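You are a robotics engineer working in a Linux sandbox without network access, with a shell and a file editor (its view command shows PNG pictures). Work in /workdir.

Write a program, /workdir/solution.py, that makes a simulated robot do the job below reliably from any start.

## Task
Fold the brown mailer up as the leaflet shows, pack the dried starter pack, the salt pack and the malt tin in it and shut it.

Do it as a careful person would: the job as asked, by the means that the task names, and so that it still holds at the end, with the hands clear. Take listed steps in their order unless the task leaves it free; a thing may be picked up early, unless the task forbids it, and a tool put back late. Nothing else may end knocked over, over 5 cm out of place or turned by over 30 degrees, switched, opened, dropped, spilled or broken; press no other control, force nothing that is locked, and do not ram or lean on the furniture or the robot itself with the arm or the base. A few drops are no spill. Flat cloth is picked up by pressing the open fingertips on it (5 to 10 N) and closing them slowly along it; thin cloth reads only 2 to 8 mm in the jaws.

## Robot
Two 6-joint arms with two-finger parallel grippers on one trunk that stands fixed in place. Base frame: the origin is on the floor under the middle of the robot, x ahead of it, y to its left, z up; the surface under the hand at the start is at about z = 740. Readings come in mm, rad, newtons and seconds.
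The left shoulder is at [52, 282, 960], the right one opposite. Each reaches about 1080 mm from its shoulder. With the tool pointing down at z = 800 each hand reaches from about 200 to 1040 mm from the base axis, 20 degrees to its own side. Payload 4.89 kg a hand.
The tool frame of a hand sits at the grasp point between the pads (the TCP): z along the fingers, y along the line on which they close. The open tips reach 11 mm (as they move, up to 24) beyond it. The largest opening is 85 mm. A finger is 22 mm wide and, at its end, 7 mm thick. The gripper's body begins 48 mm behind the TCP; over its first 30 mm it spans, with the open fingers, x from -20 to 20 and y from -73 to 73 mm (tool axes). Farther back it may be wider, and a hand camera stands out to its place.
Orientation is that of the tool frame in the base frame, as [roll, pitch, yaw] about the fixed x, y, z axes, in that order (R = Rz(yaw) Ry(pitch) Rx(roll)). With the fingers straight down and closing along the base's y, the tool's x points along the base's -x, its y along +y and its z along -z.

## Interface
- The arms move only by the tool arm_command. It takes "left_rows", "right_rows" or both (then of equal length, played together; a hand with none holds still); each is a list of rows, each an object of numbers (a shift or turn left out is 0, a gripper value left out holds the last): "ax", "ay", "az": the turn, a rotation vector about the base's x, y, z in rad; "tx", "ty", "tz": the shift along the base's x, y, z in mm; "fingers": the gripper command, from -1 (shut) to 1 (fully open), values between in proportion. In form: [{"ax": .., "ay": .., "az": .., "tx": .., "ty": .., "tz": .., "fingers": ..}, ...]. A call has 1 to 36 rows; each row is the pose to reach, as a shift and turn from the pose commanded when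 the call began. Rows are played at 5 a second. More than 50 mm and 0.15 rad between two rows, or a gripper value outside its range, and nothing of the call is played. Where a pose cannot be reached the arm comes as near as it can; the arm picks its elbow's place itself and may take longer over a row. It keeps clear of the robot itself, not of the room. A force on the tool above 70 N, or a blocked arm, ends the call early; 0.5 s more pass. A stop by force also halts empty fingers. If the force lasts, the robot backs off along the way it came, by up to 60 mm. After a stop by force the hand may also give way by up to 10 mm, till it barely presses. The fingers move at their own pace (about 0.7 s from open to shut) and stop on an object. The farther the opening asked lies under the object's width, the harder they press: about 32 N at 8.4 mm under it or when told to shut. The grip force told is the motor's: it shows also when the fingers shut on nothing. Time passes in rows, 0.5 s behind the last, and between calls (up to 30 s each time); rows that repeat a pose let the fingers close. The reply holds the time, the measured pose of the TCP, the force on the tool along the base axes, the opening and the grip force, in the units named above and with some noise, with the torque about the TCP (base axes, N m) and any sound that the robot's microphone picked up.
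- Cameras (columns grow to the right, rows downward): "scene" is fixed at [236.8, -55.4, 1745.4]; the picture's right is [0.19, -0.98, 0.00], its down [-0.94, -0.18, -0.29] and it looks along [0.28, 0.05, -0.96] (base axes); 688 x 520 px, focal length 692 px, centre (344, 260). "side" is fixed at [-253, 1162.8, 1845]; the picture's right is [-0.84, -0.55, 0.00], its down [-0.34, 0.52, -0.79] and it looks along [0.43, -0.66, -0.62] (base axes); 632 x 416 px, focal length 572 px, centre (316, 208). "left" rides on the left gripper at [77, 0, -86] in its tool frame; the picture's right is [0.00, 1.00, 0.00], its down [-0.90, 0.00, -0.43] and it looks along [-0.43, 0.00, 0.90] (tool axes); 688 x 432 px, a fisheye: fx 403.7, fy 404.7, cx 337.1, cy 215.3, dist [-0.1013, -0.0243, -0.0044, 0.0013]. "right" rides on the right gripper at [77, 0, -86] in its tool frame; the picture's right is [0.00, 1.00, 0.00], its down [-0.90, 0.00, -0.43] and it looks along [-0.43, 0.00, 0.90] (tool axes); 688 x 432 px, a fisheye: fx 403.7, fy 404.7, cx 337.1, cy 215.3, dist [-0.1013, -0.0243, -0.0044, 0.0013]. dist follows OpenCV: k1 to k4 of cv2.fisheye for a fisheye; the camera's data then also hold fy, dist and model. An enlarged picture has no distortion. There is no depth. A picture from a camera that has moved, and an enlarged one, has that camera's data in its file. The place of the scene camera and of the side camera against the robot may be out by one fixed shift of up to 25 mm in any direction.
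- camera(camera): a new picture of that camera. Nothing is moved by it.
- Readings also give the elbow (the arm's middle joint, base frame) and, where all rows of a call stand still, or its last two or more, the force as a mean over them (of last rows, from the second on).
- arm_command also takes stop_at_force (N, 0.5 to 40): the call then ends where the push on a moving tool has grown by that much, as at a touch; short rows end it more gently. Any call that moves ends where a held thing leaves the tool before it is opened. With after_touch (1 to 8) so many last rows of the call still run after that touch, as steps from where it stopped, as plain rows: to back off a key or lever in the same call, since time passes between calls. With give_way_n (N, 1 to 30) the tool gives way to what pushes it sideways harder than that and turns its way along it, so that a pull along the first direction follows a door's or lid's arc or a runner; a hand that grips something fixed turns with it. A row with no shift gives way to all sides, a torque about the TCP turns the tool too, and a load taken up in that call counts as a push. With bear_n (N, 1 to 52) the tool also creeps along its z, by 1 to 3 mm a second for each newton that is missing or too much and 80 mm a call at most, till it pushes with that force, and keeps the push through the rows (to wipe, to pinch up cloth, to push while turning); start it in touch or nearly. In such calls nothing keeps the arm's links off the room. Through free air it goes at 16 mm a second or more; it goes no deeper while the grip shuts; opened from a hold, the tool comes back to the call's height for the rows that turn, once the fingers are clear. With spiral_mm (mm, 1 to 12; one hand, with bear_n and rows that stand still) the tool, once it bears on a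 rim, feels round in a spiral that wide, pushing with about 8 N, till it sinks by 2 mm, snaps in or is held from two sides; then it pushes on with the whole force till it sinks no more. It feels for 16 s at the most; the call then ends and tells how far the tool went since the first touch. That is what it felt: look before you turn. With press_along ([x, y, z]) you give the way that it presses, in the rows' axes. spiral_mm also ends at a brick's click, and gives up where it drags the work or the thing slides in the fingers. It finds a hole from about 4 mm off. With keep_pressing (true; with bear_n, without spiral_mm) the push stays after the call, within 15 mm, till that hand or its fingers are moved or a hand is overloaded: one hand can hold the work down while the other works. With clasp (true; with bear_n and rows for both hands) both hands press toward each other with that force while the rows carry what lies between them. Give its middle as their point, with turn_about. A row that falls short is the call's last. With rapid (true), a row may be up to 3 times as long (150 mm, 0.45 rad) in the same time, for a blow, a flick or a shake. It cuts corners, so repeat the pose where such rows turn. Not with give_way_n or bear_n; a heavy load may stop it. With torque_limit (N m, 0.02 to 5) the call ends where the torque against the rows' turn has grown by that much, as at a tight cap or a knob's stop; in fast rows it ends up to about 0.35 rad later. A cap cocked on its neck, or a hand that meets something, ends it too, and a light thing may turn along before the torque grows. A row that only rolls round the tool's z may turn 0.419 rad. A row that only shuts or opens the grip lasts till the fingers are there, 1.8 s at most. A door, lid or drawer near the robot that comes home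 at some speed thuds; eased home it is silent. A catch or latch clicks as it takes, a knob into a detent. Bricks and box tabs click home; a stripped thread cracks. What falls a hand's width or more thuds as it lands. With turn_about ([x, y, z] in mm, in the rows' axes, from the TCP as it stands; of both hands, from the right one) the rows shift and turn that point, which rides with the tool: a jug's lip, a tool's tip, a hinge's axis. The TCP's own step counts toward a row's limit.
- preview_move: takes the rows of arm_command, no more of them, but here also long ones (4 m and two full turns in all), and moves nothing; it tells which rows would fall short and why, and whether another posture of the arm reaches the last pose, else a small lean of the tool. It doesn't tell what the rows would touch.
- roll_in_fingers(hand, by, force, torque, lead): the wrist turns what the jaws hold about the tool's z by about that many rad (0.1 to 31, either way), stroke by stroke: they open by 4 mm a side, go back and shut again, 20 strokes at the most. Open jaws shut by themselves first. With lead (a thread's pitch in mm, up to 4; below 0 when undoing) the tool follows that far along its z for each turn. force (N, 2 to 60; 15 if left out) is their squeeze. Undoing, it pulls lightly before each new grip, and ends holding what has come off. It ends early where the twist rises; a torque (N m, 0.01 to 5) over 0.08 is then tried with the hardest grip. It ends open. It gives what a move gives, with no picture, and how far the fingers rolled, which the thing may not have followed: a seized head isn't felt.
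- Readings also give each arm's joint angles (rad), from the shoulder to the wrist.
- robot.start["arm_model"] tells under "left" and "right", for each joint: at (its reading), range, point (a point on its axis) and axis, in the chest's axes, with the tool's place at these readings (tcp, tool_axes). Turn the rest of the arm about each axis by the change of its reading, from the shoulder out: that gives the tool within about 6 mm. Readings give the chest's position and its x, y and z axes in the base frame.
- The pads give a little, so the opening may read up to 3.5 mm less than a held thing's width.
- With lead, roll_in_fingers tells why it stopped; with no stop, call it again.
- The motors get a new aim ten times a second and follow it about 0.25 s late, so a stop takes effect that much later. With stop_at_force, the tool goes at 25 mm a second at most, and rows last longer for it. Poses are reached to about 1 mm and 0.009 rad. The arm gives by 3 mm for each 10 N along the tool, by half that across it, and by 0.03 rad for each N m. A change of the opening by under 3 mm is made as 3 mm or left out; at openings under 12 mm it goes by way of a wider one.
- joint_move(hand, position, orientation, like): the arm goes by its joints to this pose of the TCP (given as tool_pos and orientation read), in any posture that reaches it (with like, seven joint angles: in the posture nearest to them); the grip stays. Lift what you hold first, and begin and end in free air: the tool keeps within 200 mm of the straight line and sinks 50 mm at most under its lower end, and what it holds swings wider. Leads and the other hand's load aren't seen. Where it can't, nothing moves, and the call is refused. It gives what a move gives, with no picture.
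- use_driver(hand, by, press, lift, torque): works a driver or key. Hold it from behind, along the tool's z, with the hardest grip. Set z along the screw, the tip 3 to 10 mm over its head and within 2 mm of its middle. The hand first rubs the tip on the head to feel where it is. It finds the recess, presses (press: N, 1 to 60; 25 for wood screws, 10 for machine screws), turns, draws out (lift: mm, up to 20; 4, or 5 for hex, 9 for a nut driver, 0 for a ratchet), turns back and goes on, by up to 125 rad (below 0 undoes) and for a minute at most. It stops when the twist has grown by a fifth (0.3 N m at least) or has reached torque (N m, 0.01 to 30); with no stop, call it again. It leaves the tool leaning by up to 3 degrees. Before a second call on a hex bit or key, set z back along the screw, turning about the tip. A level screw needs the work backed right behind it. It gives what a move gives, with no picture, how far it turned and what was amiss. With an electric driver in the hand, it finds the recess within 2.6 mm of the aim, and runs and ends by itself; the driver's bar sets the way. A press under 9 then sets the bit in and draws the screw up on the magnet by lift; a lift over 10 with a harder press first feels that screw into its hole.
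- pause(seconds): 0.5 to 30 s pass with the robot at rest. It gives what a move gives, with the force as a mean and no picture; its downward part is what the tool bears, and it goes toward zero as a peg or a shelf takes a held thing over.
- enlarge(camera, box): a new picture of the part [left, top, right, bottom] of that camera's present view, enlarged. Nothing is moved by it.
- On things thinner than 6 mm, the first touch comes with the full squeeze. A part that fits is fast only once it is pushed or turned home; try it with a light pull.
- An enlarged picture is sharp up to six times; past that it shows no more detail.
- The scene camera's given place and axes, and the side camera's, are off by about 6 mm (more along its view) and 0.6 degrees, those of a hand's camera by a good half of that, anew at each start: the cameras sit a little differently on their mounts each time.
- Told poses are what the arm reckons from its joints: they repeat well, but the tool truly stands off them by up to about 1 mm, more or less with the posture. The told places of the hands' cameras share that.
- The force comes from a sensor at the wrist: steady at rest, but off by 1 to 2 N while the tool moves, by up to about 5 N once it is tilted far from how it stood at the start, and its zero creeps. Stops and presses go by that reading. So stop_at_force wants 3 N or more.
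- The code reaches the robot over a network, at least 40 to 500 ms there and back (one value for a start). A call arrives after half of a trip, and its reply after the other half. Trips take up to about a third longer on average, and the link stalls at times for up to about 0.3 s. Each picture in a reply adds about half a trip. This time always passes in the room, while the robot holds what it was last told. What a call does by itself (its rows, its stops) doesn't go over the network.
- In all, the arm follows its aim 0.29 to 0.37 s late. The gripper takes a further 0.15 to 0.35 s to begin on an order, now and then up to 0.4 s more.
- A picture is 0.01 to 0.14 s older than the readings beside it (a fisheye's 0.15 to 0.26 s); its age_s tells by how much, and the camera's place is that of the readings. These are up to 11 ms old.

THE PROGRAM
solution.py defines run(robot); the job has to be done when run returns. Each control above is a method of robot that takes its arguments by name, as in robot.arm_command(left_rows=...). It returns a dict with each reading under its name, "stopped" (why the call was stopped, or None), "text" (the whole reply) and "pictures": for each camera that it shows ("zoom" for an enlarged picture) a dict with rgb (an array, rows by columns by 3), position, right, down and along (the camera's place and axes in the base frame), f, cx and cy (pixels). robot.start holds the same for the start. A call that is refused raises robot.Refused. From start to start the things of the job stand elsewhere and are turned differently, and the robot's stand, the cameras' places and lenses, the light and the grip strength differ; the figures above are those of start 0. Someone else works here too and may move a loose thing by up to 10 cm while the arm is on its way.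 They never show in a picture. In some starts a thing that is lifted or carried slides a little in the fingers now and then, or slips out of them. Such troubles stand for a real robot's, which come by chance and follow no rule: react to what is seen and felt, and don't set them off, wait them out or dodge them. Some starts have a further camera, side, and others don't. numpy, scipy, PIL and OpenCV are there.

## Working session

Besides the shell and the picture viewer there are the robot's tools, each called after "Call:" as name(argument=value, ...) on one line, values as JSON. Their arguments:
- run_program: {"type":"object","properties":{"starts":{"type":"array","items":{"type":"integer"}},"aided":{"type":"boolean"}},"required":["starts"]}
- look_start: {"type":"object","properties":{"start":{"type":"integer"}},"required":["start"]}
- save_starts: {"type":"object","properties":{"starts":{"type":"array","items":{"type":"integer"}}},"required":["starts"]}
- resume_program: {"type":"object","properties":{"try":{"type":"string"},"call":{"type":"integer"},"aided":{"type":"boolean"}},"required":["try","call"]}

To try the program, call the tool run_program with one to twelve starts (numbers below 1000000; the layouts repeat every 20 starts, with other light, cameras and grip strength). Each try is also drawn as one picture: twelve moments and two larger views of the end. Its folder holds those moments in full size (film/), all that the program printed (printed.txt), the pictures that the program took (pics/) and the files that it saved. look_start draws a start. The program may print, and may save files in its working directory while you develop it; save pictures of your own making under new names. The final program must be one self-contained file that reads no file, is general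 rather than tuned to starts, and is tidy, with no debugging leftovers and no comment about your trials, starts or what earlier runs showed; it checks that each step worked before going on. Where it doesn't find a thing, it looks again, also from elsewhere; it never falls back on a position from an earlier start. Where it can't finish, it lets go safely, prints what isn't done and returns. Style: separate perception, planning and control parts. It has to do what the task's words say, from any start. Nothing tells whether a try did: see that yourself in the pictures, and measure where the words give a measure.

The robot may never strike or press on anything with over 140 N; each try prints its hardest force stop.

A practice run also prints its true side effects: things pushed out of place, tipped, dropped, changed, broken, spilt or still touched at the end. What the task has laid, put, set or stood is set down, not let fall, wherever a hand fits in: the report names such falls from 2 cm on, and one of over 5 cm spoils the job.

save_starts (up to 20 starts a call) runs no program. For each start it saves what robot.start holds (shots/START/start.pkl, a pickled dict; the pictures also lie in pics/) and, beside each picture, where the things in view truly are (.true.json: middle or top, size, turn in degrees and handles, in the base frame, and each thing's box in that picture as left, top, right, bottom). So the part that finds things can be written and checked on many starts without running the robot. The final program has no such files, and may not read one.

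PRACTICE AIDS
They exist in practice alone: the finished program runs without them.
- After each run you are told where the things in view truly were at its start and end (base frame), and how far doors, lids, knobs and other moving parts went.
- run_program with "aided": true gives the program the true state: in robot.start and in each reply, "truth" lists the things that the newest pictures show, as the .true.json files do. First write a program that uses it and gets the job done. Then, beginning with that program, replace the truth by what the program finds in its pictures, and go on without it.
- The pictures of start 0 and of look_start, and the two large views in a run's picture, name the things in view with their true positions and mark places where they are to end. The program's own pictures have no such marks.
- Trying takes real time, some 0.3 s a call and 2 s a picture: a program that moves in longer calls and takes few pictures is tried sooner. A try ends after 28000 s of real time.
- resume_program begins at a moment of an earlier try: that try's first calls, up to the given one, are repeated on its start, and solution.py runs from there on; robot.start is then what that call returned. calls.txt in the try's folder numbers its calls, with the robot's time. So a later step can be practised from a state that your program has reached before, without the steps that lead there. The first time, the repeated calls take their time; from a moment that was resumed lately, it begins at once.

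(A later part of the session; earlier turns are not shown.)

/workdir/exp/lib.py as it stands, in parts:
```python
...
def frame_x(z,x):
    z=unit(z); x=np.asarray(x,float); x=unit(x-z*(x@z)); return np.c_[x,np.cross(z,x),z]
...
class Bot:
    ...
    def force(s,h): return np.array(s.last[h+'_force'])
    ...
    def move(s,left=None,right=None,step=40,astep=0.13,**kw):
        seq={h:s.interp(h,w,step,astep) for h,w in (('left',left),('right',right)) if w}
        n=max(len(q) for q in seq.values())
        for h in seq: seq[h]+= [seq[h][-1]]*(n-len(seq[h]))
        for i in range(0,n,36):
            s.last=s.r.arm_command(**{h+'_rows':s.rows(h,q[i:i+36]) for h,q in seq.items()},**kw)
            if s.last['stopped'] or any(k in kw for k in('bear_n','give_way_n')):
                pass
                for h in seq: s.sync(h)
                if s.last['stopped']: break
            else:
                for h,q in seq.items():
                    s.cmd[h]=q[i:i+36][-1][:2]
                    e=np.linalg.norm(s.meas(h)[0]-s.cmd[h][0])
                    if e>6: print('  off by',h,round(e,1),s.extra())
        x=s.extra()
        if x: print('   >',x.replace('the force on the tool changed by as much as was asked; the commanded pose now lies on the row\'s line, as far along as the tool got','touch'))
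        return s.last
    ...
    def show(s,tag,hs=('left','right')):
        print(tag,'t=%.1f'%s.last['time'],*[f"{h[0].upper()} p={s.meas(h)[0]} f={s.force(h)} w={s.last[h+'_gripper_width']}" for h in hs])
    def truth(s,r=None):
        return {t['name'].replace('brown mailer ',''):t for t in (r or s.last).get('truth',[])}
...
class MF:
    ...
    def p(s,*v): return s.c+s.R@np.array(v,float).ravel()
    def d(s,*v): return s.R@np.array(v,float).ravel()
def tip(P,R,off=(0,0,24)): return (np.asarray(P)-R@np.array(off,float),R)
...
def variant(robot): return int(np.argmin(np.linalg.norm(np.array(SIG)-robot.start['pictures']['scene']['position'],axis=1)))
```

Call:
run_program(starts=[15,35,55,75,95,115], aided=true)

```text
start 15: the program ran to its end; ended at 29 s after 12 calls; force stops 0; side effects: parcel is still touched; picture: runs/007_start15/film.png
truly, at the start (base frame, mm): brown mailer middle [438.0, 126.0, 741.0], turned -105.0 degrees; dried starter pack middle [510.0, -119.0, 748.0], turned 171.0 degrees; brown mailer inside top [442.0, 125.0, 743.0], turned -105.0 degrees; salt pack middle [635.0, -127.0, 748.0], turned 94.0 degrees; malt tin middle [382.0, -257.0, 748.0], turned 127.0 degrees; lid disc middle [590.0, -360.0, 750.0], turned -90.0 degrees; raisin jar middle [525.0, -490.0, 799.0], turned -90.0 degrees; jar seal middle [495.0, -350.0, 745.0], turned -90.0 degrees; stoneware weight middle [405.0, -360.0, 752.0], turned -90.0 degrees; leaflet middle [804.0, -490.0, 873.0], turned -90.0 degrees; brown mailer left lid wing middle [622.0, 183.0, 741.0], turned to 0.0 degrees (shut 90.0, open 0.0); bored bung middle [405.0, -445.0, 749.0], turned -90.0 degrees; brown mailer lid middle [595.0, 83.0, 741.0], turned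 to -0.0 degrees (shut 90.0, open 0.0); brown mailer left back ear middle [546.0, 213.0, 741.0], turned to 0.0 degrees (shut 90.0, open 0.0); brown mailer back wall middle [517.0, 104.0, 741.0], turned to -0.0 degrees (shut 90.0, open 0.0); brown mailer tuck flap middle [669.0, 62.0, 741.0], turned to -0.0 degrees (shut 90.0, open 0.0)
truly, at the end (base frame, mm): brown mailer middle [439.0, 126.0, 741.0], turned -105.0 degrees; dried starter pack middle [510.0, -119.0, 748.0], turned 171.0 degrees; brown mailer inside top [443.0, 125.0, 743.0], turned -105.0 degrees; salt pack middle [635.0, -127.0, 748.0], turned 94.0 degrees; malt tin middle [382.0, -257.0, 748.0], turned 127.0 degrees; brown mailer back wall middle [518.0, 104.0, 741.0], turned to 0.0 degrees (shut 90.0, open 0.0); brown mailer right back ear middle [486.0, -4.0, 742.0], turned to 0.0 degrees (shut 90.0, open 0.0); brown mailer front wall middle [360.0, 148.0, 742.0], turned to 0.7 degrees (shut 90.0, open 0.0); brown mailer lid middle [595.0, 83.0, 742.0], turned to -0.0 degrees (shut 90.0, open 0.0); brown mailer right outer wall middle [406.0, 7.0, 742.0], turned to 0.0 degrees (shut 90.0, open 0.0); brown mailer left back ear middle [546.0, 213.0, 742.0], turned to 0.0 degrees (shut 90.0, open 0.0); brown mailer left outer wall middle [472.0, 246.0, 742.0], turned to 0.0 degrees (shut 90.0, open 0.0); brown mailer left front ear middle [391.0, 256.0, 742.0], turned to 0.0 degrees (shut 90.0, open 0.0); brown mailer right lid wing middle [568.0, -18.0, 741.0], turned to 0.0 degrees (shut 90.0, open 0.0); brown mailer right wall top middle [397.0, -26.0, 742.0], turned to -0.0 degrees (shut 90.0, open 0.0); brown mailer right front ear middle [331.0, 39.0, 742.0], turned to 0.0 degrees (shut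 90.0, open 0.0)
truly, parts that move: brown mailer left lid wing turns from 90 (shut) to 0 (open) degrees: 0 at the start, 0 to 0 on the way, 0 at the end; brown mailer lid turns from 90 (shut) to 0 (open) degrees: -0 at the start, -0 to -0 on the way, -0 at the end; brown mailer left back ear turns from 90 (shut) to 0 (open) degrees: 0 at the start, 0 to 0 on the way, 0 at the end; brown mailer back wall turns from 90 (shut) to 0 (open) degrees: -0 at the start, -0 to -0 on the way, 0 at the end; brown mailer tuck flap turns from 90 (shut) to 0 (open) degrees: -0 at the start, -0 to -0 on the way, -0 at the end; brown mailer front wall turns from 90 (shut) to 0 (open) degrees: 0 at the start, 0 to 2.9 on the way, 0.7 at the end; brown mailer left front ear turns from 90 (shut) to 0 (open) degrees: -0 at the start, -0 to -0 on the way, 0 at the end; brown mailer right back ear turns from 90 (shut) to 0 (open) degrees: 0 at the start, 0 to 0 on the way, 0 at the end
variant 0 1 1.5 0
  off by right 8.7 
hold t=7.7 L p=[320.3 183.2 764.4] f=[ 0.4  0.3 -0.1] w=0.0 R p=[476.9 107.4 768.2] f=[-6.6 -2.3 21.7] w=0.0
     [438.0, 126.0, 741.0] -105.0 0 {'bw': 0.0, 'fw': -0.0, 'lfe': -0.0, 'rbe': 0.0, 'lid': -0.0, 'row': 0.0, 'lbe': 0.0, 'low': 0.0, 'rfe': 0.0, 'rlw': 0.0, 'rwt': -0.0}
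   F [-1.05 -2.66  1.3 ]
4 F [-1.21 -1.67 -0.4 ] R [ 3.43 -5.08 21.7 ] 2.9 [438.0, 126.0, 741.0]
10 F [-0.44  0.09 -0.4 ] R [ 3.26 -4.82 21.6 ] 0.7 [439.0, 126.0, 741.0]
20 F [-0.58 -0.16  0.1 ] R [ 3.06 -4.46 21.2 ] 0.7 [439.0, 126.0, 741.0]
30 F [-0.29 -0.08 -0.8 ] R [ 2.87 -4.51 21.1 ] 0.7 [439.0, 126.0, 741.0]
45 F [-0.95  0.06 -0.3 ] R [ 2.55 -4.49 21.5 ] 0.7 [439.0, 126.0, 741.0]
60 F [-0.15  0.17 -0.7 ] R [ 2.5  -4.71 20.9 ] 0.7 [439.0, 126.0, 741.0]
0.7
0.7

start 35: the program ran to its end; ended at 25 s after 12 calls; force stops 0; side effects: parcel is still touched; picture: runs/007_start35/film.png
truly, at the start (base frame, mm): brown mailer middle [438.0, 126.0, 741.0], turned -105.0 degrees; dried starter pack middle [510.0, -119.0, 748.0], turned 171.0 degrees; brown mailer inside top [442.0, 125.0, 743.0], turned -105.0 degrees; salt pack middle [635.0, -127.0, 748.0], turned 94.0 degrees; malt tin middle [382.0, -257.0, 748.0], turned 127.0 degrees; lid disc middle [590.0, -360.0, 750.0], turned -90.0 degrees; brown mailer left back ear middle [546.0, 213.0, 741.0], turned to 0.0 degrees (shut 90.0, open 0.0); brown mailer back wall middle [517.0, 104.0, 741.0], turned to -0.0 degrees (shut 90.0, open 0.0); brown mailer left lid wing middle [622.0, 183.0, 741.0], turned to 0.0 degrees (shut 90.0, open 0.0); brown mailer lid middle [595.0, 83.0, 741.0], turned to -0.0 degrees (shut 90.0, open 0.0); brown mailer left outer wall middle [471.0, 245.0, 741.0], turned to -0.0 degrees (shut 90.0, open 0.0); raisin jar middle [525.0, -490.0, 799.0], turned -90.0 degrees; jar seal middle [495.0, -350.0, 745.0], turned -90.0 degrees; brown mailer left wall top middle [480.0, 278.0, 741.0], turned to -0.0 degrees (shut 90.0, open 0.0); leaflet middle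 [804.0, -490.0, 873.0], turned -90.0 degrees; brown mailer left inner wall middle [489.0, 310.0, 741.0], turned to -0.0 degrees (shut 90.0, open 0.0)
truly, at the end (base frame, mm): brown mailer middle [439.0, 126.0, 741.0], turned -105.0 degrees; dried starter pack middle [510.0, -119.0, 748.0], turned 171.0 degrees; brown mailer inside top [443.0, 125.0, 743.0], turned -105.0 degrees; salt pack middle [635.0, -127.0, 748.0], turned 94.0 degrees; malt tin middle [382.0, -257.0, 748.0], turned 127.0 degrees; brown mailer back wall middle [519.0, 104.0, 742.0], turned to 0.2 degrees (shut 90.0, open 0.0); brown mailer right back ear middle [487.0, -4.0, 742.0], turned to 0.0 degrees (shut 90.0, open 0.0); brown mailer front wall middle [361.0, 148.0, 742.0], turned to 0.4 degrees (shut 90.0, open 0.0); brown mailer lid middle [596.0, 83.0, 742.0], turned to -0.0 degrees (shut 90.0, open 0.0); brown mailer right outer wall middle [406.0, 7.0, 742.0], turned to 0.0 degrees (shut 90.0, open 0.0); brown mailer left back ear middle [547.0, 213.0, 742.0], turned to 0.0 degrees (shut 90.0, open 0.0); brown mailer left outer wall middle [472.0, 246.0, 742.0], turned to 0.0 degrees (shut 90.0, open 0.0); brown mailer left front ear middle [392.0, 256.0, 742.0], turned to -0.0 degrees (shut 90.0, open 0.0); brown mailer right lid wing middle [568.0, -18.0, 742.0], turned to -0.0 degrees (shut 90.0, open 0.0); brown mailer right wall top middle [397.0, -26.0, 742.0], turned to -0.0 degrees (shut 90.0, open 0.0); brown mailer right front ear middle [332.0, 39.0, 742.0], turned to 0.0 degrees (shut 90.0, open 0.0)
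truly, parts that move: brown mailer left back ear turns from 90 (shut) to 0 (open) degrees: 0 at the start, 0 to 0 on the way, 0 at the end; brown mailer back wall turns from 90 (shut) to 0 (open) degrees: -0 at the start, -0 to 0.2 on the way, 0.2 at the end; brown mailer left lid wing turns from 90 (shut) to 0 (open) degrees: 0 at the start, 0 to 0 on the way, 0 at the end; brown mailer lid turns from 90 (shut) to 0 (open) degrees: -0 at the start, -0 to -0 on the way, -0 at the end; brown mailer left outer wall turns from 90 (shut) to 0 (open) degrees: -0 at the start, -0 to -0 on the way, 0 at the end; brown mailer left wall top turns from 90 (shut) to 0 (open) degrees: -0 at the start, -0 to -0 on the way, -0 at the end; brown mailer left inner wall turns from 90 (shut) to 0 (open) degrees: -0 at the start, -0 to -0 on the way, -0 at the end; brown mailer front wall turns from 90 (shut) to 0 (open) degrees: 0 at the start, 0 to 2.7 on the way, 0.4 at the end
variant 1 1 3.5 0
  off by right 9.6 
hold t=7.2 L p=[319.9 183.  765. ] f=[ 0.1 -0.6  0.5] w=0.0 R p=[476.8 107.8 769.1] f=[-3.7 -3.1 22.8] w=0.0
     [438.0, 126.0, 741.0] -105.0 0 {'bw': 0.0, 'fw': -0.0, 'lfe': -0.0, 'rbe': 0.0, 'lid': -0.0, 'row': 0.0, 'lbe': 0.0, 'low': 0.0, 'rfe': 0.0, 'rlw': 0.0, 'rwt': -0.0}
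   F [-0.79 -6.32  1.1 ]
4 F [-1.38 -4.51 -1.7 ] R [ 2.57 -1.07 22.1 ] 2.7 [439.0, 126.0, 741.0]
10 F [ 0.27 -0.24 -0.7 ] R [ 2.16 -0.35 22.2 ] 0.4 [439.0, 126.0, 741.0]
20 F [ 0.13 -0.48 -0.5 ] R [ 2.12 -0.57 22.1 ] 0.4 [439.0, 126.0, 741.0]
30 F [ 0.35 -0.53 -0.3 ] R [ 2.33 -0.2  22.3 ] 0.4 [439.0, 126.0, 741.0]
45 F [-0.29 -0.08 -1.  ] R [ 2.19 -0.45 22.1 ] 0.4 [439.0, 126.0, 741.0]
60 F [ 0.47 -0.6  -0.2 ] R [ 2.18 -0.04 22.1 ] 0.4 [439.0, 126.0, 741.0]
0.4
0.4

start 55: the program ran to its end; ended at 27 s after 12 calls; force stops 0; side effects: parcel is still touched; picture: runs/007_start55/film.png
truly, at the start (base frame, mm): brown mailer middle [438.0, 126.0, 741.0], turned -105.0 degrees; dried starter pack middle [510.0, -120.0, 748.0], turned 171.0 degrees; brown mailer inside top [442.0, 125.0, 743.0], turned -105.0 degrees; salt pack middle [635.0, -127.0, 748.0], turned 94.0 degrees; malt tin middle [382.0, -257.0, 748.0], turned 127.0 degrees; brown mailer left back ear middle [546.0, 213.0, 741.0], turned to 0.0 degrees (shut 90.0, open 0.0); brown mailer left lid wing middle [623.0, 183.0, 741.0], turned to 0.0 degrees (shut 90.0, open 0.0); brown mailer back wall middle [517.0, 104.0, 741.0], turned to -0.0 degrees (shut 90.0, open 0.0); brown mailer lid middle [595.0, 83.0, 741.0], turned to -0.0 degrees (shut 90.0, open 0.0); brown mailer left outer wall middle [471.0, 245.0, 741.0], turned to -0.0 degrees (shut 90.0, open 0.0); brown mailer tuck flap middle [669.0, 62.0, 741.0], turned to -0.0 degrees (shut 90.0, open 0.0); brown mailer left wall top middle [480.0, 278.0, 741.0], turned to -0.0 degrees (shut 90.0, open 0.0); brown mailer left inner wall middle [489.0, 310.0, 741.0], turned to -0.0 degrees (shut 90.0, open 0.0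); brown mailer right lid wing middle [567.0, -18.0, 741.0], turned to 0.0 degrees (shut 90.0, open 0.0); jar seal middle [495.0, -350.0, 745.0], turned -90.0 degrees; brown mailer right back ear middle [486.0, -4.0, 741.0], turned to 0.0 degrees (shut 90.0, open 0.0)
truly, at the end (base frame, mm): brown mailer middle [439.0, 126.0, 741.0], turned -105.0 degrees; dried starter pack middle [510.0, -120.0, 748.0], turned 171.0 degrees; brown mailer inside top [443.0, 125.0, 743.0], turned -105.0 degrees; salt pack middle [635.0, -127.0, 748.0], turned 94.0 degrees; malt tin middle [382.0, -257.0, 748.0], turned 127.0 degrees; brown mailer back wall middle [518.0, 104.0, 741.0], turned to 0.0 degrees (shut 90.0, open 0.0); brown mailer right back ear middle [486.0, -4.0, 741.0], turned to 0.0 degrees (shut 90.0, open 0.0); brown mailer lid middle [595.0, 83.0, 742.0], turned to -0.0 degrees (shut 90.0, open 0.0); brown mailer front wall middle [360.0, 148.0, 742.0], turned to -0.0 degrees (shut 90.0, open 0.0); brown mailer right outer wall middle [406.0, 6.0, 742.0], turned to 0.0 degrees (shut 90.0, open 0.0); brown mailer left back ear middle [546.0, 213.0, 742.0], turned to 0.0 degrees (shut 90.0, open 0.0); brown mailer left outer wall middle [472.0, 246.0, 742.0], turned to 0.0 degrees (shut 90.0, open 0.0); brown mailer left front ear middle [391.0, 256.0, 742.0], turned to -0.0 degrees (shut 90.0, open 0.0); brown mailer right lid wing middle [568.0, -18.0, 742.0], turned to 0.0 degrees (shut 90.0, open 0.0); brown mailer right wall top middle [397.0, -26.0, 742.0], turned to -0.0 degrees (shut 90.0, open 0.0); brown mailer right front ear middle [331.0, 39.0, 741.0], turned to 0.0 degrees (shut 90.0, open 0.0)
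truly, parts that move: brown mailer left back ear turns from 90 (shut) to 0 (open) degrees: 0 at the start, 0 to 0 on the way, 0 at the end; brown mailer left lid wing turns from 90 (shut) to 0 (open) degrees: 0 at the start, 0 to 0 on the way, 0 at the end; brown mailer back wall turns from 90 (shut) to 0 (open) degrees: -0 at the start, -0 to -0 on the way, 0 at the end; brown mailer lid turns from 90 (shut) to 0 (open) degrees: -0 at the start, -0 to -0 on the way, -0 at the end; brown mailer left outer wall turns from 90 (shut) to 0 (open) degrees: -0 at the start, -0 to -0 on the way, 0 at the end; brown mailer tuck flap turns from 90 (shut) to 0 (open) degrees: -0 at the start, -0 to -0 on the way, -0 at the end; brown mailer left wall top turns from 90 (shut) to 0 (open) degrees: -0 at the start, -0 to -0 on the way, -0 at the end; brown mailer left inner wall turns from 90 (shut) to 0 (open) degrees: -0 at the start, -0 to -0 on the way, -0 at the end
variant 2 8 2.5 0
  off by right 8.9 
hold t=6.8 L p=[317.4 184.  765.6] f=[-0.4  0.3  0. ] w=0.0 R p=[477.2 107.4 768.4] f=[-5.5 -3.1 19.7] w=0.0
     [438.0, 126.0, 741.0] -105.0 0 {'bw': 0.0, 'fw': -0.0, 'lfe': -0.0, 'rbe': 0.0, 'lid': -0.0, 'row': 0.0, 'lbe': 0.0, 'low': 0.0, 'rfe': 0.0, 'rlw': 0.0, 'rwt': -0.0}
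   F [-0.01 -0.73  0.  ]
4 F [ 0.16 -0.58 -0.5 ] R [ 3.98 -4.42 19.7 ] -0.0 [438.0, 126.0, 741.0]
10 F [ 0.23 -0.87 -0.4 ] R [ 4.02 -4.2  20.  ] -0.0 [438.0, 126.0, 741.0]
20 F [ 0.01 -0.82 -0.4 ] R [ 3.66 -3.99 19.7 ] -0.0 [438.0, 126.0, 741.0]
30 F [-0.11 -0.75 -0.3 ] R [ 3.63 -3.89 19.6 ] -0.0 [438.0, 126.0, 741.0]
45 F [ 0.28 -0.65 -0.7 ] R [ 3.51 -3.82 19.5 ] -0.0 [439.0, 126.0, 741.0]
60 F [-0.06 -0.53 -0.1 ] R [ 3.48 -3.73 19.4 ] -0.0 [439.0, 126.0, 741.0]
-0.0
-0.0

start 75: the program ran to its end; ended at 26 s after 12 calls; force stops 0; side effects: parcel is still touched; picture: runs/007_start75/film.png
truly, at the start (base frame, mm): brown mailer middle [438.0, 126.0, 741.0], turned -105.0 degrees; dried starter pack middle [510.0, -120.0, 748.0], turned 171.0 degrees; brown mailer inside top [442.0, 125.0, 743.0], turned -105.0 degrees; salt pack middle [635.0, -127.0, 748.0], turned 94.0 degrees; malt tin middle [382.0, -257.0, 748.0], turned 127.0 degrees; brown mailer left lid wing middle [623.0, 183.0, 741.0], turned to 0.0 degrees (shut 90.0, open 0.0); brown mailer left back ear middle [546.0, 213.0, 741.0], turned to 0.0 degrees (shut 90.0, open 0.0); brown mailer lid middle [595.0, 83.0, 741.0], turned to -0.0 degrees (shut 90.0, open 0.0); lid disc middle [590.0, -360.0, 750.0], turned -90.0 degrees; brown mailer tuck flap middle [669.0, 62.0, 741.0], turned to -0.0 degrees (shut 90.0, open 0.0); leaflet middle [849.0, 69.0, 873.0], turned -87.0 degrees; brown mailer back wall middle [517.0, 104.0, 741.0], turned to -0.0 degrees (shut 90.0, open 0.0); brown mailer left wall top middle [480.0, 278.0, 741.0], turned to -0.0 degrees (shut 90.0, open 0.0); brown mailer left outer wall middle [471.0, 245.0, 741.0], turned to -0.0 degrees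 (shut 90.0, open 0.0); brown mailer left inner wall middle [489.0, 310.0, 741.0], turned to -0.0 degrees (shut 90.0, open 0.0); leaflet middle [804.0, -490.0, 873.0], turned -90.0 degrees
truly, at the end (base frame, mm): brown mailer middle [439.0, 126.0, 741.0], turned -105.0 degrees; brown mailer inside top [442.0, 125.0, 743.0], turned -105.0 degrees; salt pack middle [635.0, -127.0, 748.0], turned 94.0 degrees; malt tin middle [382.0, -257.0, 748.0], turned 127.0 degrees; brown mailer back wall middle [518.0, 104.0, 741.0], turned to 0.0 degrees (shut 90.0, open 0.0); brown mailer right back ear middle [486.0, -4.0, 741.0], turned to 0.0 degrees (shut 90.0, open 0.0); brown mailer front wall middle [360.0, 148.0, 742.0], turned to -0.0 degrees (shut 90.0, open 0.0); brown mailer lid middle [595.0, 83.0, 742.0], turned to -0.0 degrees (shut 90.0, open 0.0); brown mailer right outer wall middle [406.0, 6.0, 742.0], turned to 0.0 degrees (shut 90.0, open 0.0); brown mailer left back ear middle [546.0, 213.0, 742.0], turned to 0.0 degrees (shut 90.0, open 0.0); brown mailer left outer wall middle [472.0, 246.0, 742.0], turned to 0.0 degrees (shut 90.0, open 0.0); brown mailer left front ear middle [391.0, 256.0, 742.0], turned to -0.0 degrees (shut 90.0, open 0.0); brown mailer right lid wing middle [568.0, -18.0, 742.0], turned to 0.0 degrees (shut 90.0, open 0.0); brown mailer right wall top middle [397.0, -26.0, 742.0], turned to -0.0 degrees (shut 90.0, open 0.0); brown mailer right front ear middle [331.0, 39.0, 741.0], turned to 0.0 degrees (shut 90.0, open 0.0); brown mailer left lid wing middle [623.0, 183.0, 742.0], turned to -0.0 degrees (shut 90.0, open 0.0)
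truly, parts that move: brown mailer left lid wing turns from 90 (shut) to 0 (open) degrees: 0 at the start, 0 to 0 on the way, -0 at the end; brown mailer left back ear turns from 90 (shut) to 0 (open) degrees: 0 at the start, 0 to 0 on the way, 0 at the end; brown mailer lid turns from 90 (shut) to 0 (open) degrees: -0 at the start, -0 to -0 on the way, -0 at the end; brown mailer tuck flap turns from 90 (shut) to 0 (open) degrees: -0 at the start, -0 to -0 on the way, -0 at the end; brown mailer back wall turns from 90 (shut) to 0 (open) degrees: -0 at the start, -0 to -0 on the way, 0 at the end; brown mailer left wall top turns from 90 (shut) to 0 (open) degrees: -0 at the start, -0 to -0 on the way, -0 at the end; brown mailer left outer wall turns from 90 (shut) to 0 (open) degrees: -0 at the start, -0 to -0 on the way, 0 at the end; brown mailer left inner wall turns from 90 (shut) to 0 (open) degrees: -0 at the start, -0 to -0 on the way, -0 at the end
variant 3 1 2.5 1
  off by right 8.9 
hold t=7.5 L p=[323.7 182.7 764.9] f=[ 0.   0.  -0.2] w=0.0 R p=[476.8 107.8 768.4] f=[-5.1 -1.8 22.1] w=0.0
     [438.0, 126.0, 741.0] -105.0 0 {'bw': 0.0, 'fw': -0.0, 'lfe': -0.0, 'rbe': 0.0, 'lid': -0.0, 'row': 0.0, 'lbe': 0.0, 'low': 0.0, 'rfe': 0.0, 'rlw': 0.0, 'rwt': -0.0}
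   F [ 0.1  -0.39 -0.1 ]
4 F [-0.55 -0.25 -0.3 ] R [ 2.31 -4.76 22.3 ] -0.0 [438.0, 126.0, 741.0]
10 F [-0.12 -0.34 -0.6 ] R [ 2.67 -4.15 22.  ] -0.0 [438.0, 126.0, 741.0]
20 F [-0.77 -0.21 -0.3 ] R [ 2.48 -4.62 21.8 ] -0.0 [438.0, 126.0, 741.0]
30 F [-0.33 -0.3  -1.  ] R [ 2.02 -4.43 22.2 ] -0.0 [438.0, 126.0, 741.0]
45 F [-0.84 -0.74  0.  ] R [ 2.64 -4.06 22.2 ] -0.0 [438.0, 126.0, 741.0]
60 F [-0.57 -0.57 -1.2 ] R [ 2.16 -4.18 22.1 ] -0.0 [439.0, 126.0, 741.0]
-0.0
-0.0

start 95: the program ran to its end; ended at 26 s after 12 calls; force stops 0; side effects: parcel is still touched; picture: runs/007_start95/film.png
truly, at the start (base frame, mm): brown mailer middle [438.0, 126.0, 741.0], turned -105.0 degrees; dried starter pack middle [510.0, -119.0, 748.0], turned 171.0 degrees; brown mailer inside top [442.0, 125.0, 743.0], turned -105.0 degrees; salt pack middle [635.0, -127.0, 748.0], turned 94.0 degrees; malt tin middle [382.0, -257.0, 748.0], turned 127.0 degrees; brown mailer left lid wing middle [622.0, 183.0, 741.0], turned to 0.0 degrees (shut 90.0, open 0.0); brown mailer left back ear middle [546.0, 213.0, 741.0], turned to 0.0 degrees (shut 90.0, open 0.0); brown mailer lid middle [595.0, 83.0, 741.0], turned to -0.0 degrees (shut 90.0, open 0.0); brown mailer back wall middle [517.0, 104.0, 741.0], turned to -0.0 degrees (shut 90.0, open 0.0); brown mailer tuck flap middle [669.0, 62.0, 741.0], turned to -0.0 degrees (shut 90.0, open 0.0); brown mailer left outer wall middle [471.0, 245.0, 741.0], turned to -0.0 degrees (shut 90.0, open 0.0); lid disc middle [590.0, -360.0, 750.0], turned -90.0 degrees; brown mailer left wall top middle [480.0, 278.0, 741.0], turned to -0.0 degrees (shut 90.0, open 0.0); brown mailer left inner wall middle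 [489.0, 310.0, 741.0], turned to -0.0 degrees (shut 90.0, open 0.0); leaflet middle [849.0, 69.0, 873.0], turned -87.0 degrees; leaflet middle [804.0, -490.0, 873.0], turned -90.0 degrees
truly, at the end (base frame, mm): brown mailer middle [439.0, 126.0, 741.0], turned -105.0 degrees; dried starter pack middle [510.0, -119.0, 748.0], turned 171.0 degrees; brown mailer inside top [443.0, 125.0, 743.0], turned -105.0 degrees; salt pack middle [635.0, -127.0, 748.0], turned 94.0 degrees; malt tin middle [382.0, -257.0, 748.0], turned 127.0 degrees; brown mailer back wall middle [518.0, 104.0, 742.0], turned to 0.2 degrees (shut 90.0, open 0.0); brown mailer right back ear middle [487.0, -4.0, 742.0], turned to 0.0 degrees (shut 90.0, open 0.0); brown mailer front wall middle [360.0, 148.0, 742.0], turned to 0.4 degrees (shut 90.0, open 0.0); brown mailer lid middle [595.0, 83.0, 742.0], turned to -0.0 degrees (shut 90.0, open 0.0); brown mailer right outer wall middle [406.0, 7.0, 742.0], turned to 0.0 degrees (shut 90.0, open 0.0); brown mailer left back ear middle [546.0, 213.0, 742.0], turned to 0.0 degrees (shut 90.0, open 0.0); brown mailer left outer wall middle [472.0, 246.0, 742.0], turned to 0.0 degrees (shut 90.0, open 0.0); brown mailer left front ear middle [391.0, 256.0, 742.0], turned to -0.0 degrees (shut 90.0, open 0.0); brown mailer right lid wing middle [568.0, -18.0, 742.0], turned to -0.0 degrees (shut 90.0, open 0.0); brown mailer right wall top middle [397.0, -26.0, 742.0], turned to -0.0 degrees (shut 90.0, open 0.0); brown mailer right front ear middle [331.0, 39.0, 742.0], turned to 0.0 degrees (shut 90.0, open 0.0)
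truly, parts that move: brown mailer left lid wing turns from 90 (shut) to 0 (open) degrees: 0 at the start, 0 to 0 on the way, 0 at the end; brown mailer left back ear turns from 90 (shut) to 0 (open) degrees: 0 at the start, 0 to 0 on the way, 0 at the end; brown mailer lid turns from 90 (shut) to 0 (open) degrees: -0 at the start, -0 to -0 on the way, -0 at the end; brown mailer back wall turns from 90 (shut) to 0 (open) degrees: -0 at the start, -0 to 0.2 on the way, 0.2 at the end; brown mailer tuck flap turns from 90 (shut) to 0 (open) degrees: -0 at the start, -0 to -0 on the way, -0 at the end; brown mailer left outer wall turns from 90 (shut) to 0 (open) degrees: -0 at the start, -0 to -0 on the way, 0 at the end; brown mailer left wall top turns from 90 (shut) to 0 (open) degrees: -0 at the start, -0 to -0 on the way, -0 at the end; brown mailer left inner wall turns from 90 (shut) to 0 (open) degrees: -0 at the start, -0 to -0 on the way, -0 at the end
variant 4 -6 2.5 0
  off by right 9.1 
hold t=7.3 L p=[322.9 182.1 765.3] f=[ 0.3 -0.2  0.3] w=0.0 R p=[476.6 107.8 768.6] f=[-3.7 -3.7 21.8] w=0.0
     [438.0, 126.0, 741.0] -105.0 0 {'bw': 0.0, 'fw': -0.0, 'lfe': -0.0, 'rbe': 0.0, 'lid': -0.0, 'row': 0.0, 'lbe': 0.0, 'low': 0.0, 'rfe': 0.0, 'rlw': 0.0, 'rwt': -0.0}
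   F [-1.21 -4.77  0.3 ]
4 F [-0.88 -4.07 -0.9 ] R [ 4.32 -1.84 21.8 ] 2.9 [438.0, 126.0, 741.0]
10 F [ 0.03 -0.1  -0.2 ] R [ 3.98 -1.73 21.6 ] 0.4 [439.0, 126.0, 741.0]
20 F [-0.03  0.1   0.1 ] R [ 3.96 -1.63 21.8 ] 0.4 [439.0, 126.0, 741.0]
30 F [ 0.   0.  -0.5] R [ 4.08 -1.7  21.6 ] 0.4 [439.0, 126.0, 741.0]
45 F [-0.03  0.1   0.  ] R [ 3.91 -1.44 21.4 ] 0.4 [439.0, 126.0, 741.0]
60 F [ 0.32 -0.43 -0.5 ] R [ 3.42 -1.57 21.5 ] 0.4 [439.0, 126.0, 741.0]
0.4
0.4

start 115: the program ran to its end; ended at 28 s after 12 calls; force stops 0; side effects: parcel is still touched; picture: runs/007_start115/film.png
truly, at the start (base frame, mm): brown mailer middle [438.0, 126.0, 741.0], turned -105.0 degrees; dried starter pack middle [510.0, -119.0, 748.0], turned 171.0 degrees; brown mailer inside top [442.0, 125.0, 743.0], turned -105.0 degrees; salt pack middle [635.0, -127.0, 748.0], turned 94.0 degrees; malt tin middle [382.0, -257.0, 748.0], turned 127.0 degrees; brown mailer left back ear middle [546.0, 213.0, 741.0], turned to 0.0 degrees (shut 90.0, open 0.0); leaflet middle [804.0, -490.0, 873.0], turned -90.0 degrees; brown mailer left lid wing middle [622.0, 183.0, 741.0], turned to 0.0 degrees (shut 90.0, open 0.0); brown mailer left wall top middle [480.0, 278.0, 741.0], turned to -0.0 degrees (shut 90.0, open 0.0); brown mailer left inner wall middle [489.0, 310.0, 741.0], turned to -0.0 degrees (shut 90.0, open 0.0); brown mailer left outer wall middle [471.0, 245.0, 741.0], turned to -0.0 degrees (shut 90.0, open 0.0); lid disc middle [590.0, -360.0, 750.0], turned -90.0 degrees; brown mailer back wall middle [517.0, 104.0, 741.0], turned to -0.0 degrees (shut 90.0, open 0.0); brown mailer lid middle [595.0, 83.0, 741.0], turned to -0.0 degrees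 (shut 90.0, open 0.0); brown mailer left front ear middle [390.0, 256.0, 741.0], turned to -0.0 degrees (shut 90.0, open 0.0); jar seal middle [495.0, -350.0, 745.0], turned -90.0 degrees
truly, at the end (base frame, mm): brown mailer middle [439.0, 126.0, 741.0], turned -105.0 degrees; dried starter pack middle [510.0, -119.0, 748.0], turned 171.0 degrees; brown mailer inside top [442.0, 125.0, 743.0], turned -105.0 degrees; salt pack middle [635.0, -127.0, 748.0], turned 94.0 degrees; malt tin middle [382.0, -257.0, 748.0], turned 127.0 degrees; brown mailer back wall middle [518.0, 104.0, 741.0], turned to 0.0 degrees (shut 90.0, open 0.0); brown mailer right back ear middle [486.0, -4.0, 741.0], turned to 0.0 degrees (shut 90.0, open 0.0); brown mailer lid middle [595.0, 83.0, 742.0], turned to -0.0 degrees (shut 90.0, open 0.0); brown mailer right outer wall middle [406.0, 7.0, 742.0], turned to 0.0 degrees (shut 90.0, open 0.0); brown mailer front wall middle [360.0, 148.0, 742.0], turned to -0.0 degrees (shut 90.0, open 0.0); brown mailer left back ear middle [546.0, 213.0, 742.0], turned to 0.0 degrees (shut 90.0, open 0.0); brown mailer left outer wall middle [471.0, 246.0, 742.0], turned to 0.0 degrees (shut 90.0, open 0.0); brown mailer left front ear middle [391.0, 256.0, 742.0], turned to -0.0 degrees (shut 90.0, open 0.0); brown mailer right lid wing middle [568.0, -18.0, 742.0], turned to 0.0 degrees (shut 90.0, open 0.0); brown mailer right wall top middle [397.0, -26.0, 742.0], turned to -0.0 degrees (shut 90.0, open 0.0); brown mailer right front ear middle [331.0, 39.0, 742.0], turned to 0.0 degrees (shut 90.0, open 0.0)
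truly, parts that move: brown mailer left back ear turns from 90 (shut) to 0 (open) degrees: 0 at the start, 0 to 0 on the way, 0 at the end; brown mailer left lid wing turns from 90 (shut) to 0 (open) degrees: 0 at the start, 0 to 0 on the way, 0 at the end; brown mailer left wall top turns from 90 (shut) to 0 (open) degrees: -0 at the start, -0 to -0 on the way, -0 at the end; brown mailer left inner wall turns from 90 (shut) to 0 (open) degrees: -0 at the start, -0 to -0 on the way, -0 at the end; brown mailer left outer wall turns from 90 (shut) to 0 (open) degrees: -0 at the start, -0 to -0 on the way, 0 at the end; brown mailer back wall turns from 90 (shut) to 0 (open) degrees: -0 at the start, -0 to -0 on the way, 0 at the end; brown mailer lid turns from 90 (shut) to 0 (open) degrees: -0 at the start, -0 to -0 on the way, -0 at the end; brown mailer left front ear turns from 90 (shut) to 0 (open) degrees: -0 at the start, -0 to -0 on the way, -0 at the end
variant 5 15 3 0
  off by right 9.3 
hold t=7.7 L p=[315.2 183.8 766.7] f=[ 0.2 -1.4  1.2] w=0.0 R p=[476.7 107.9 768.8] f=[-5.7 -2.3 21.9] w=0.0
     [438.0, 126.0, 741.0] -105.0 0 {'bw': 0.0, 'fw': -0.0, 'lfe': -0.0, 'rbe': 0.0, 'lid': -0.0, 'row': 0.0, 'lbe': 0.0, 'low': 0.0, 'rfe': 0.0, 'rlw': 0.0, 'rwt': -0.0}
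   F [0.97 0.26 0.9 ]
4 F [0.91 0.45 0.8 ] R [ 3.28 -4.92 21.8 ] -0.0 [438.0, 126.0, 741.0]
10 F [0.96 0.67 0.2 ] R [ 3.28 -4.51 21.9 ] -0.0 [438.0, 126.0, 741.0]
20 F [1.   0.89 0.2 ] R [ 3.23 -4.72 21.6 ] -0.0 [438.0, 126.0, 741.0]
30 F [0.94 0.36 0.3 ] R [ 2.99 -4.58 21.3 ] -0.0 [438.0, 126.0, 741.0]
45 F [0.87 0.23 0.4 ] R [ 2.81 -4.32 21.6 ] -0.0 [438.0, 126.0, 741.0]
60 F [1.21 0.12 0.7 ] R [ 2.69 -4.25 21.6 ] -0.0 [438.0, 126.0, 741.0]
-0.0
-0.0
```

```bash
cd /workdir; for d in $(ls -d runs/* | tail -6); do cat $d/printed.txt | cut -c1-150; done
```

```text
variant 5 15 3 0
  off by right 9.3 
hold t=7.7 L p=[315.2 183.8 766.7] f=[ 0.2 -1.4  1.2] w=0.0 R p=[476.7 107.9 768.8] f=[-5.7 -2.3 21.9] w=0.0
     [438.0, 126.0, 741.0] -105.0 0 {'bw': 0.0, 'fw': -0.0, 'lfe': -0.0, 'rbe': 0.0, 'lid': -0.0, 'row': 0.0, 'lbe': 0.0, 'low': 0.0, 'rfe': 0.0, 'rlw
   F [0.97 0.26 0.9 ]
4 F [0.91 0.45 0.8 ] R [ 3.28 -4.92 21.8 ] -0.0 [438.0, 126.0, 741.0]
10 F [0.96 0.67 0.2 ] R [ 3.28 -4.51 21.9 ] -0.0 [438.0, 126.0, 741.0]
20 F [1.   0.89 0.2 ] R [ 3.23 -4.72 21.6 ] -0.0 [438.0, 126.0, 741.0]
30 F [0.94 0.36 0.3 ] R [ 2.99 -4.58 21.3 ] -0.0 [438.0, 126.0, 741.0]
45 F [0.87 0.23 0.4 ] R [ 2.81 -4.32 21.6 ] -0.0 [438.0, 126.0, 741.0]
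60 F [1.21 0.12 0.7 ] R [ 2.69 -4.25 21.6 ] -0.0 [438.0, 126.0, 741.0]
-0.0
-0.0
variant 0 1 1.5 0
  off by right 8.7 
hold t=7.7 L p=[320.3 183.2 764.4] f=[ 0.4  0.3 -0.1] w=0.0 R p=[476.9 107.4 768.2] f=[-6.6 -2.3 21.7] w=0.0
     [438.0, 126.0, 741.0] -105.0 0 {'bw': 0.0, 'fw': -0.0, 'lfe': -0.0, 'rbe': 0.0, 'lid': -0.0, 'row': 0.0, 'lbe': 0.0, 'low': 0.0, 'rfe': 0.0, 'rlw
   F [-1.05 -2.66  1.3 ]
4 F [-1.21 -1.67 -0.4 ] R [ 3.43 -5.08 21.7 ] 2.9 [438.0, 126.0, 741.0]
10 F [-0.44  0.09 -0.4 ] R [ 3.26 -4.82 21.6 ] 0.7 [439.0, 126.0, 741.0]
20 F [-0.58 -0.16  0.1 ] R [ 3.06 -4.46 21.2 ] 0.7 [439.0, 126.0, 741.0]
30 F [-0.29 -0.08 -0.8 ] R [ 2.87 -4.51 21.1 ] 0.7 [439.0, 126.0, 741.0]
45 F [-0.95  0.06 -0.3 ] R [ 2.55 -4.49 21.5 ] 0.7 [439.0, 126.0, 741.0]
60 F [-0.15  0.17 -0.7 ] R [ 2.5  -4.71 20.9 ] 0.7 [439.0, 126.0, 741.0]
0.7
0.7
variant 1 1 3.5 0
  off by right 9.6 
hold t=7.2 L p=[319.9 183.  765. ] f=[ 0.1 -0.6  0.5] w=0.0 R p=[476.8 107.8 769.1] f=[-3.7 -3.1 22.8] w=0.0
     [438.0, 126.0, 741.0] -105.0 0 {'bw': 0.0, 'fw': -0.0, 'lfe': -0.0, 'rbe': 0.0, 'lid': -0.0, 'row': 0.0, 'lbe': 0.0, 'low': 0.0, 'rfe': 0.0, 'rlw
   F [-0.79 -6.32  1.1 ]
4 F [-1.38 -4.51 -1.7 ] R [ 2.57 -1.07 22.1 ] 2.7 [439.0, 126.0, 741.0]
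10 F [ 0.27 -0.24 -0.7 ] R [ 2.16 -0.35 22.2 ] 0.4 [439.0, 126.0, 741.0]
20 F [ 0.13 -0.48 -0.5 ] R [ 2.12 -0.57 22.1 ] 0.4 [439.0, 126.0, 741.0]
30 F [ 0.35 -0.53 -0.3 ] R [ 2.33 -0.2  22.3 ] 0.4 [439.0, 126.0, 741.0]
45 F [-0.29 -0.08 -1.  ] R [ 2.19 -0.45 22.1 ] 0.4 [439.0, 126.0, 741.0]
60 F [ 0.47 -0.6  -0.2 ] R [ 2.18 -0.04 22.1 ] 0.4 [439.0, 126.0, 741.0]
0.4
0.4
variant 2 8 2.5 0
  off by right 8.9 
hold t=6.8 L p=[317.4 184.  765.6] f=[-0.4  0.3  0. ] w=0.0 R p=[477.2 107.4 768.4] f=[-5.5 -3.1 19.7] w=0.0
     [438.0, 126.0, 741.0] -105.0 0 {'bw': 0.0, 'fw': -0.0, 'lfe': -0.0, 'rbe': 0.0, 'lid': -0.0, 'row': 0.0, 'lbe': 0.0, 'low': 0.0, 'rfe': 0.0, 'rlw
   F [-0.01 -0.73  0.  ]
4 F [ 0.16 -0.58 -0.5 ] R [ 3.98 -4.42 19.7 ] -0.0 [438.0, 126.0, 741.0]
10 F [ 0.23 -0.87 -0.4 ] R [ 4.02 -4.2  20.  ] -0.0 [438.0, 126.0, 741.0]
20 F [ 0.01 -0.82 -0.4 ] R [ 3.66 -3.99 19.7 ] -0.0 [438.0, 126.0, 741.0]
30 F [-0.11 -0.75 -0.3 ] R [ 3.63 -3.89 19.6 ] -0.0 [438.0, 126.0, 741.0]
45 F [ 0.28 -0.65 -0.7 ] R [ 3.51 -3.82 19.5 ] -0.0 [439.0, 126.0, 741.0]
60 F [-0.06 -0.53 -0.1 ] R [ 3.48 -3.73 19.4 ] -0.0 [439.0, 126.0, 741.0]
-0.0
-0.0
variant 3 1 2.5 1
  off by right 8.9 
hold t=7.5 L p=[323.7 182.7 764.9] f=[ 0.   0.  -0.2] w=0.0 R p=[476.8 107.8 768.4] f=[-5.1 -1.8 22.1] w=0.0
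     [438.0, 126.0, 741.0] -105.0 0 {'bw': 0.0, 'fw': -0.0, 'lfe': -0.0, 'rbe': 0.0, 'lid': -0.0, 'row': 0.0, 'lbe': 0.0, 'low': 0.0, 'rfe': 0.0, 'rlw
   F [ 0.1  -0.39 -0.1 ]
4 F [-0.55 -0.25 -0.3 ] R [ 2.31 -4.76 22.3 ] -0.0 [438.0, 126.0, 741.0]
10 F [-0.12 -0.34 -0.6 ] R [ 2.67 -4.15 22.  ] -0.0 [438.0, 126.0, 741.0]
20 F [-0.77 -0.21 -0.3 ] R [ 2.48 -4.62 21.8 ] -0.0 [438.0, 126.0, 741.0]
30 F [-0.33 -0.3  -1.  ] R [ 2.02 -4.43 22.2 ] -0.0 [438.0, 126.0, 741.0]
45 F [-0.84 -0.74  0.  ] R [ 2.64 -4.06 22.2 ] -0.0 [438.0, 126.0, 741.0]
60 F [-0.57 -0.57 -1.2 ] R [ 2.16 -4.18 22.1 ] -0.0 [439.0, 126.0, 741.0]
-0.0
-0.0
variant 4 -6 2.5 0
  off by right 9.1 
hold t=7.3 L p=[322.9 182.1 765.3] f=[ 0.3 -0.2  0.3] w=0.0 R p=[476.6 107.8 768.6] f=[-3.7 -3.7 21.8] w=0.0
     [438.0, 126.0, 741.0] -105.0 0 {'bw': 0.0, 'fw': -0.0, 'lfe': -0.0, 'rbe': 0.0, 'lid': -0.0, 'row': 0.0, 'lbe': 0.0, 'low': 0.0, 'rfe': 0.0, 'rlw
   F [-1.21 -4.77  0.3 ]
4 F [-0.88 -4.07 -0.9 ] R [ 4.32 -1.84 21.8 ] 2.9 [438.0, 126.0, 741.0]
10 F [ 0.03 -0.1  -0.2 ] R [ 3.98 -1.73 21.6 ] 0.4 [439.0, 126.0, 741.0]
20 F [-0.03  0.1   0.1 ] R [ 3.96 -1.63 21.8 ] 0.4 [439.0, 126.0, 741.0]
30 F [ 0.   0.  -0.5] R [ 4.08 -1.7  21.6 ] 0.4 [439.0, 126.0, 741.0]
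45 F [-0.03  0.1   0.  ] R [ 3.91 -1.44 21.4 ] 0.4 [439.0, 126.0, 741.0]
60 F [ 0.32 -0.43 -0.5 ] R [ 3.42 -1.57 21.5 ] 0.4 [439.0, 126.0, 741.0]
0.4
0.4
```

```bash
cd /workdir; cat > exp/e2.py <<'E'
def run(robot):
    V=variant(robot)
    b=Bot(robot); t=b.truth()['brown mailer']; M=MF(t['centre'],t['yaw'])
    th,itf,part=[(-3,1.5,'s'),(-3,3,'s'),(-3,2,'l')][V]
    print('variant',V,th,itf,part)
    if part=='s':
        out=np.array([-1.,0,0]); hinge=np.array([-93.4,25,0]); L=127; hold=(-50,25); name='left outer wall'; lean=(-.4,0,-1)
    else:
        out=np.array([0,1.,0]); hinge=np.array([0,51.6,0]); L=215; hold=(0,20); name='back wall'; lean=(-.3,.2,-1)
    up=np.array([0,0,1.])
    RR=frame_x(M.d(*lean),M.d(1,0,0))
    RL=frame_x(M.d(-out*np.tan(np.radians(th))-up),M.d(out if part=='s' else -out))
    off=(-11,0,24) if part=='s' else (11,0,24)
    h=-0.7
    def arc(x,r,dz=0): return tip(M.p(hinge+out*r*np.cos(x)+up*(h+dz+r*np.sin(x))),RL,off)
    b.move(left=[([520,300,1000],None,0),arc(0,L+5,100),arc(0,L+5,12)],right=[([520,-200,1000],None,0),tip(M.p(*hold,120),RR),tip(M.p(*hold,18),RR)])
    b.move(left=[arc(0,L+5)]*3,right=[(b.cmd['right'][0]-[0,0,20],None)]*3,step=6); b.show('hold')
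    b.last=robot.camera(camera='left')
    r=L-itf
    def rep(a):
        t=b.truth(); print(a,'F',b.force('left')@M.R,t['brown mailer']['centre'],{''.join(w[0] for w in k.split()):v['now'] for k,v in t.items() if abs(v.get('now',0))>0.1})
    b.move(left=[arc(0,r)]*3,step=1.5); rep(0)
    a0=0
    for a in (2,5,10,20,30,45):
        aa=np.radians(np.linspace(a0,a,4)[1:]); a0=a
        b.move(left=[arc(x,r) for x in list(aa)+[aa[-1]]*3]); rep(a)
    b.move(left=[(b.cmd['left'][0]+M.d(out*50+up*30),None)]); rep('rel')
    b.last=robot.pause(seconds=3); rep('rel')
E
cat exp/lib.py exp/e2.py > solution.py; sed -i "s/if e>6: print/if e>12: print/" exp/lib.py solution.py
```

```text
(no output)
```

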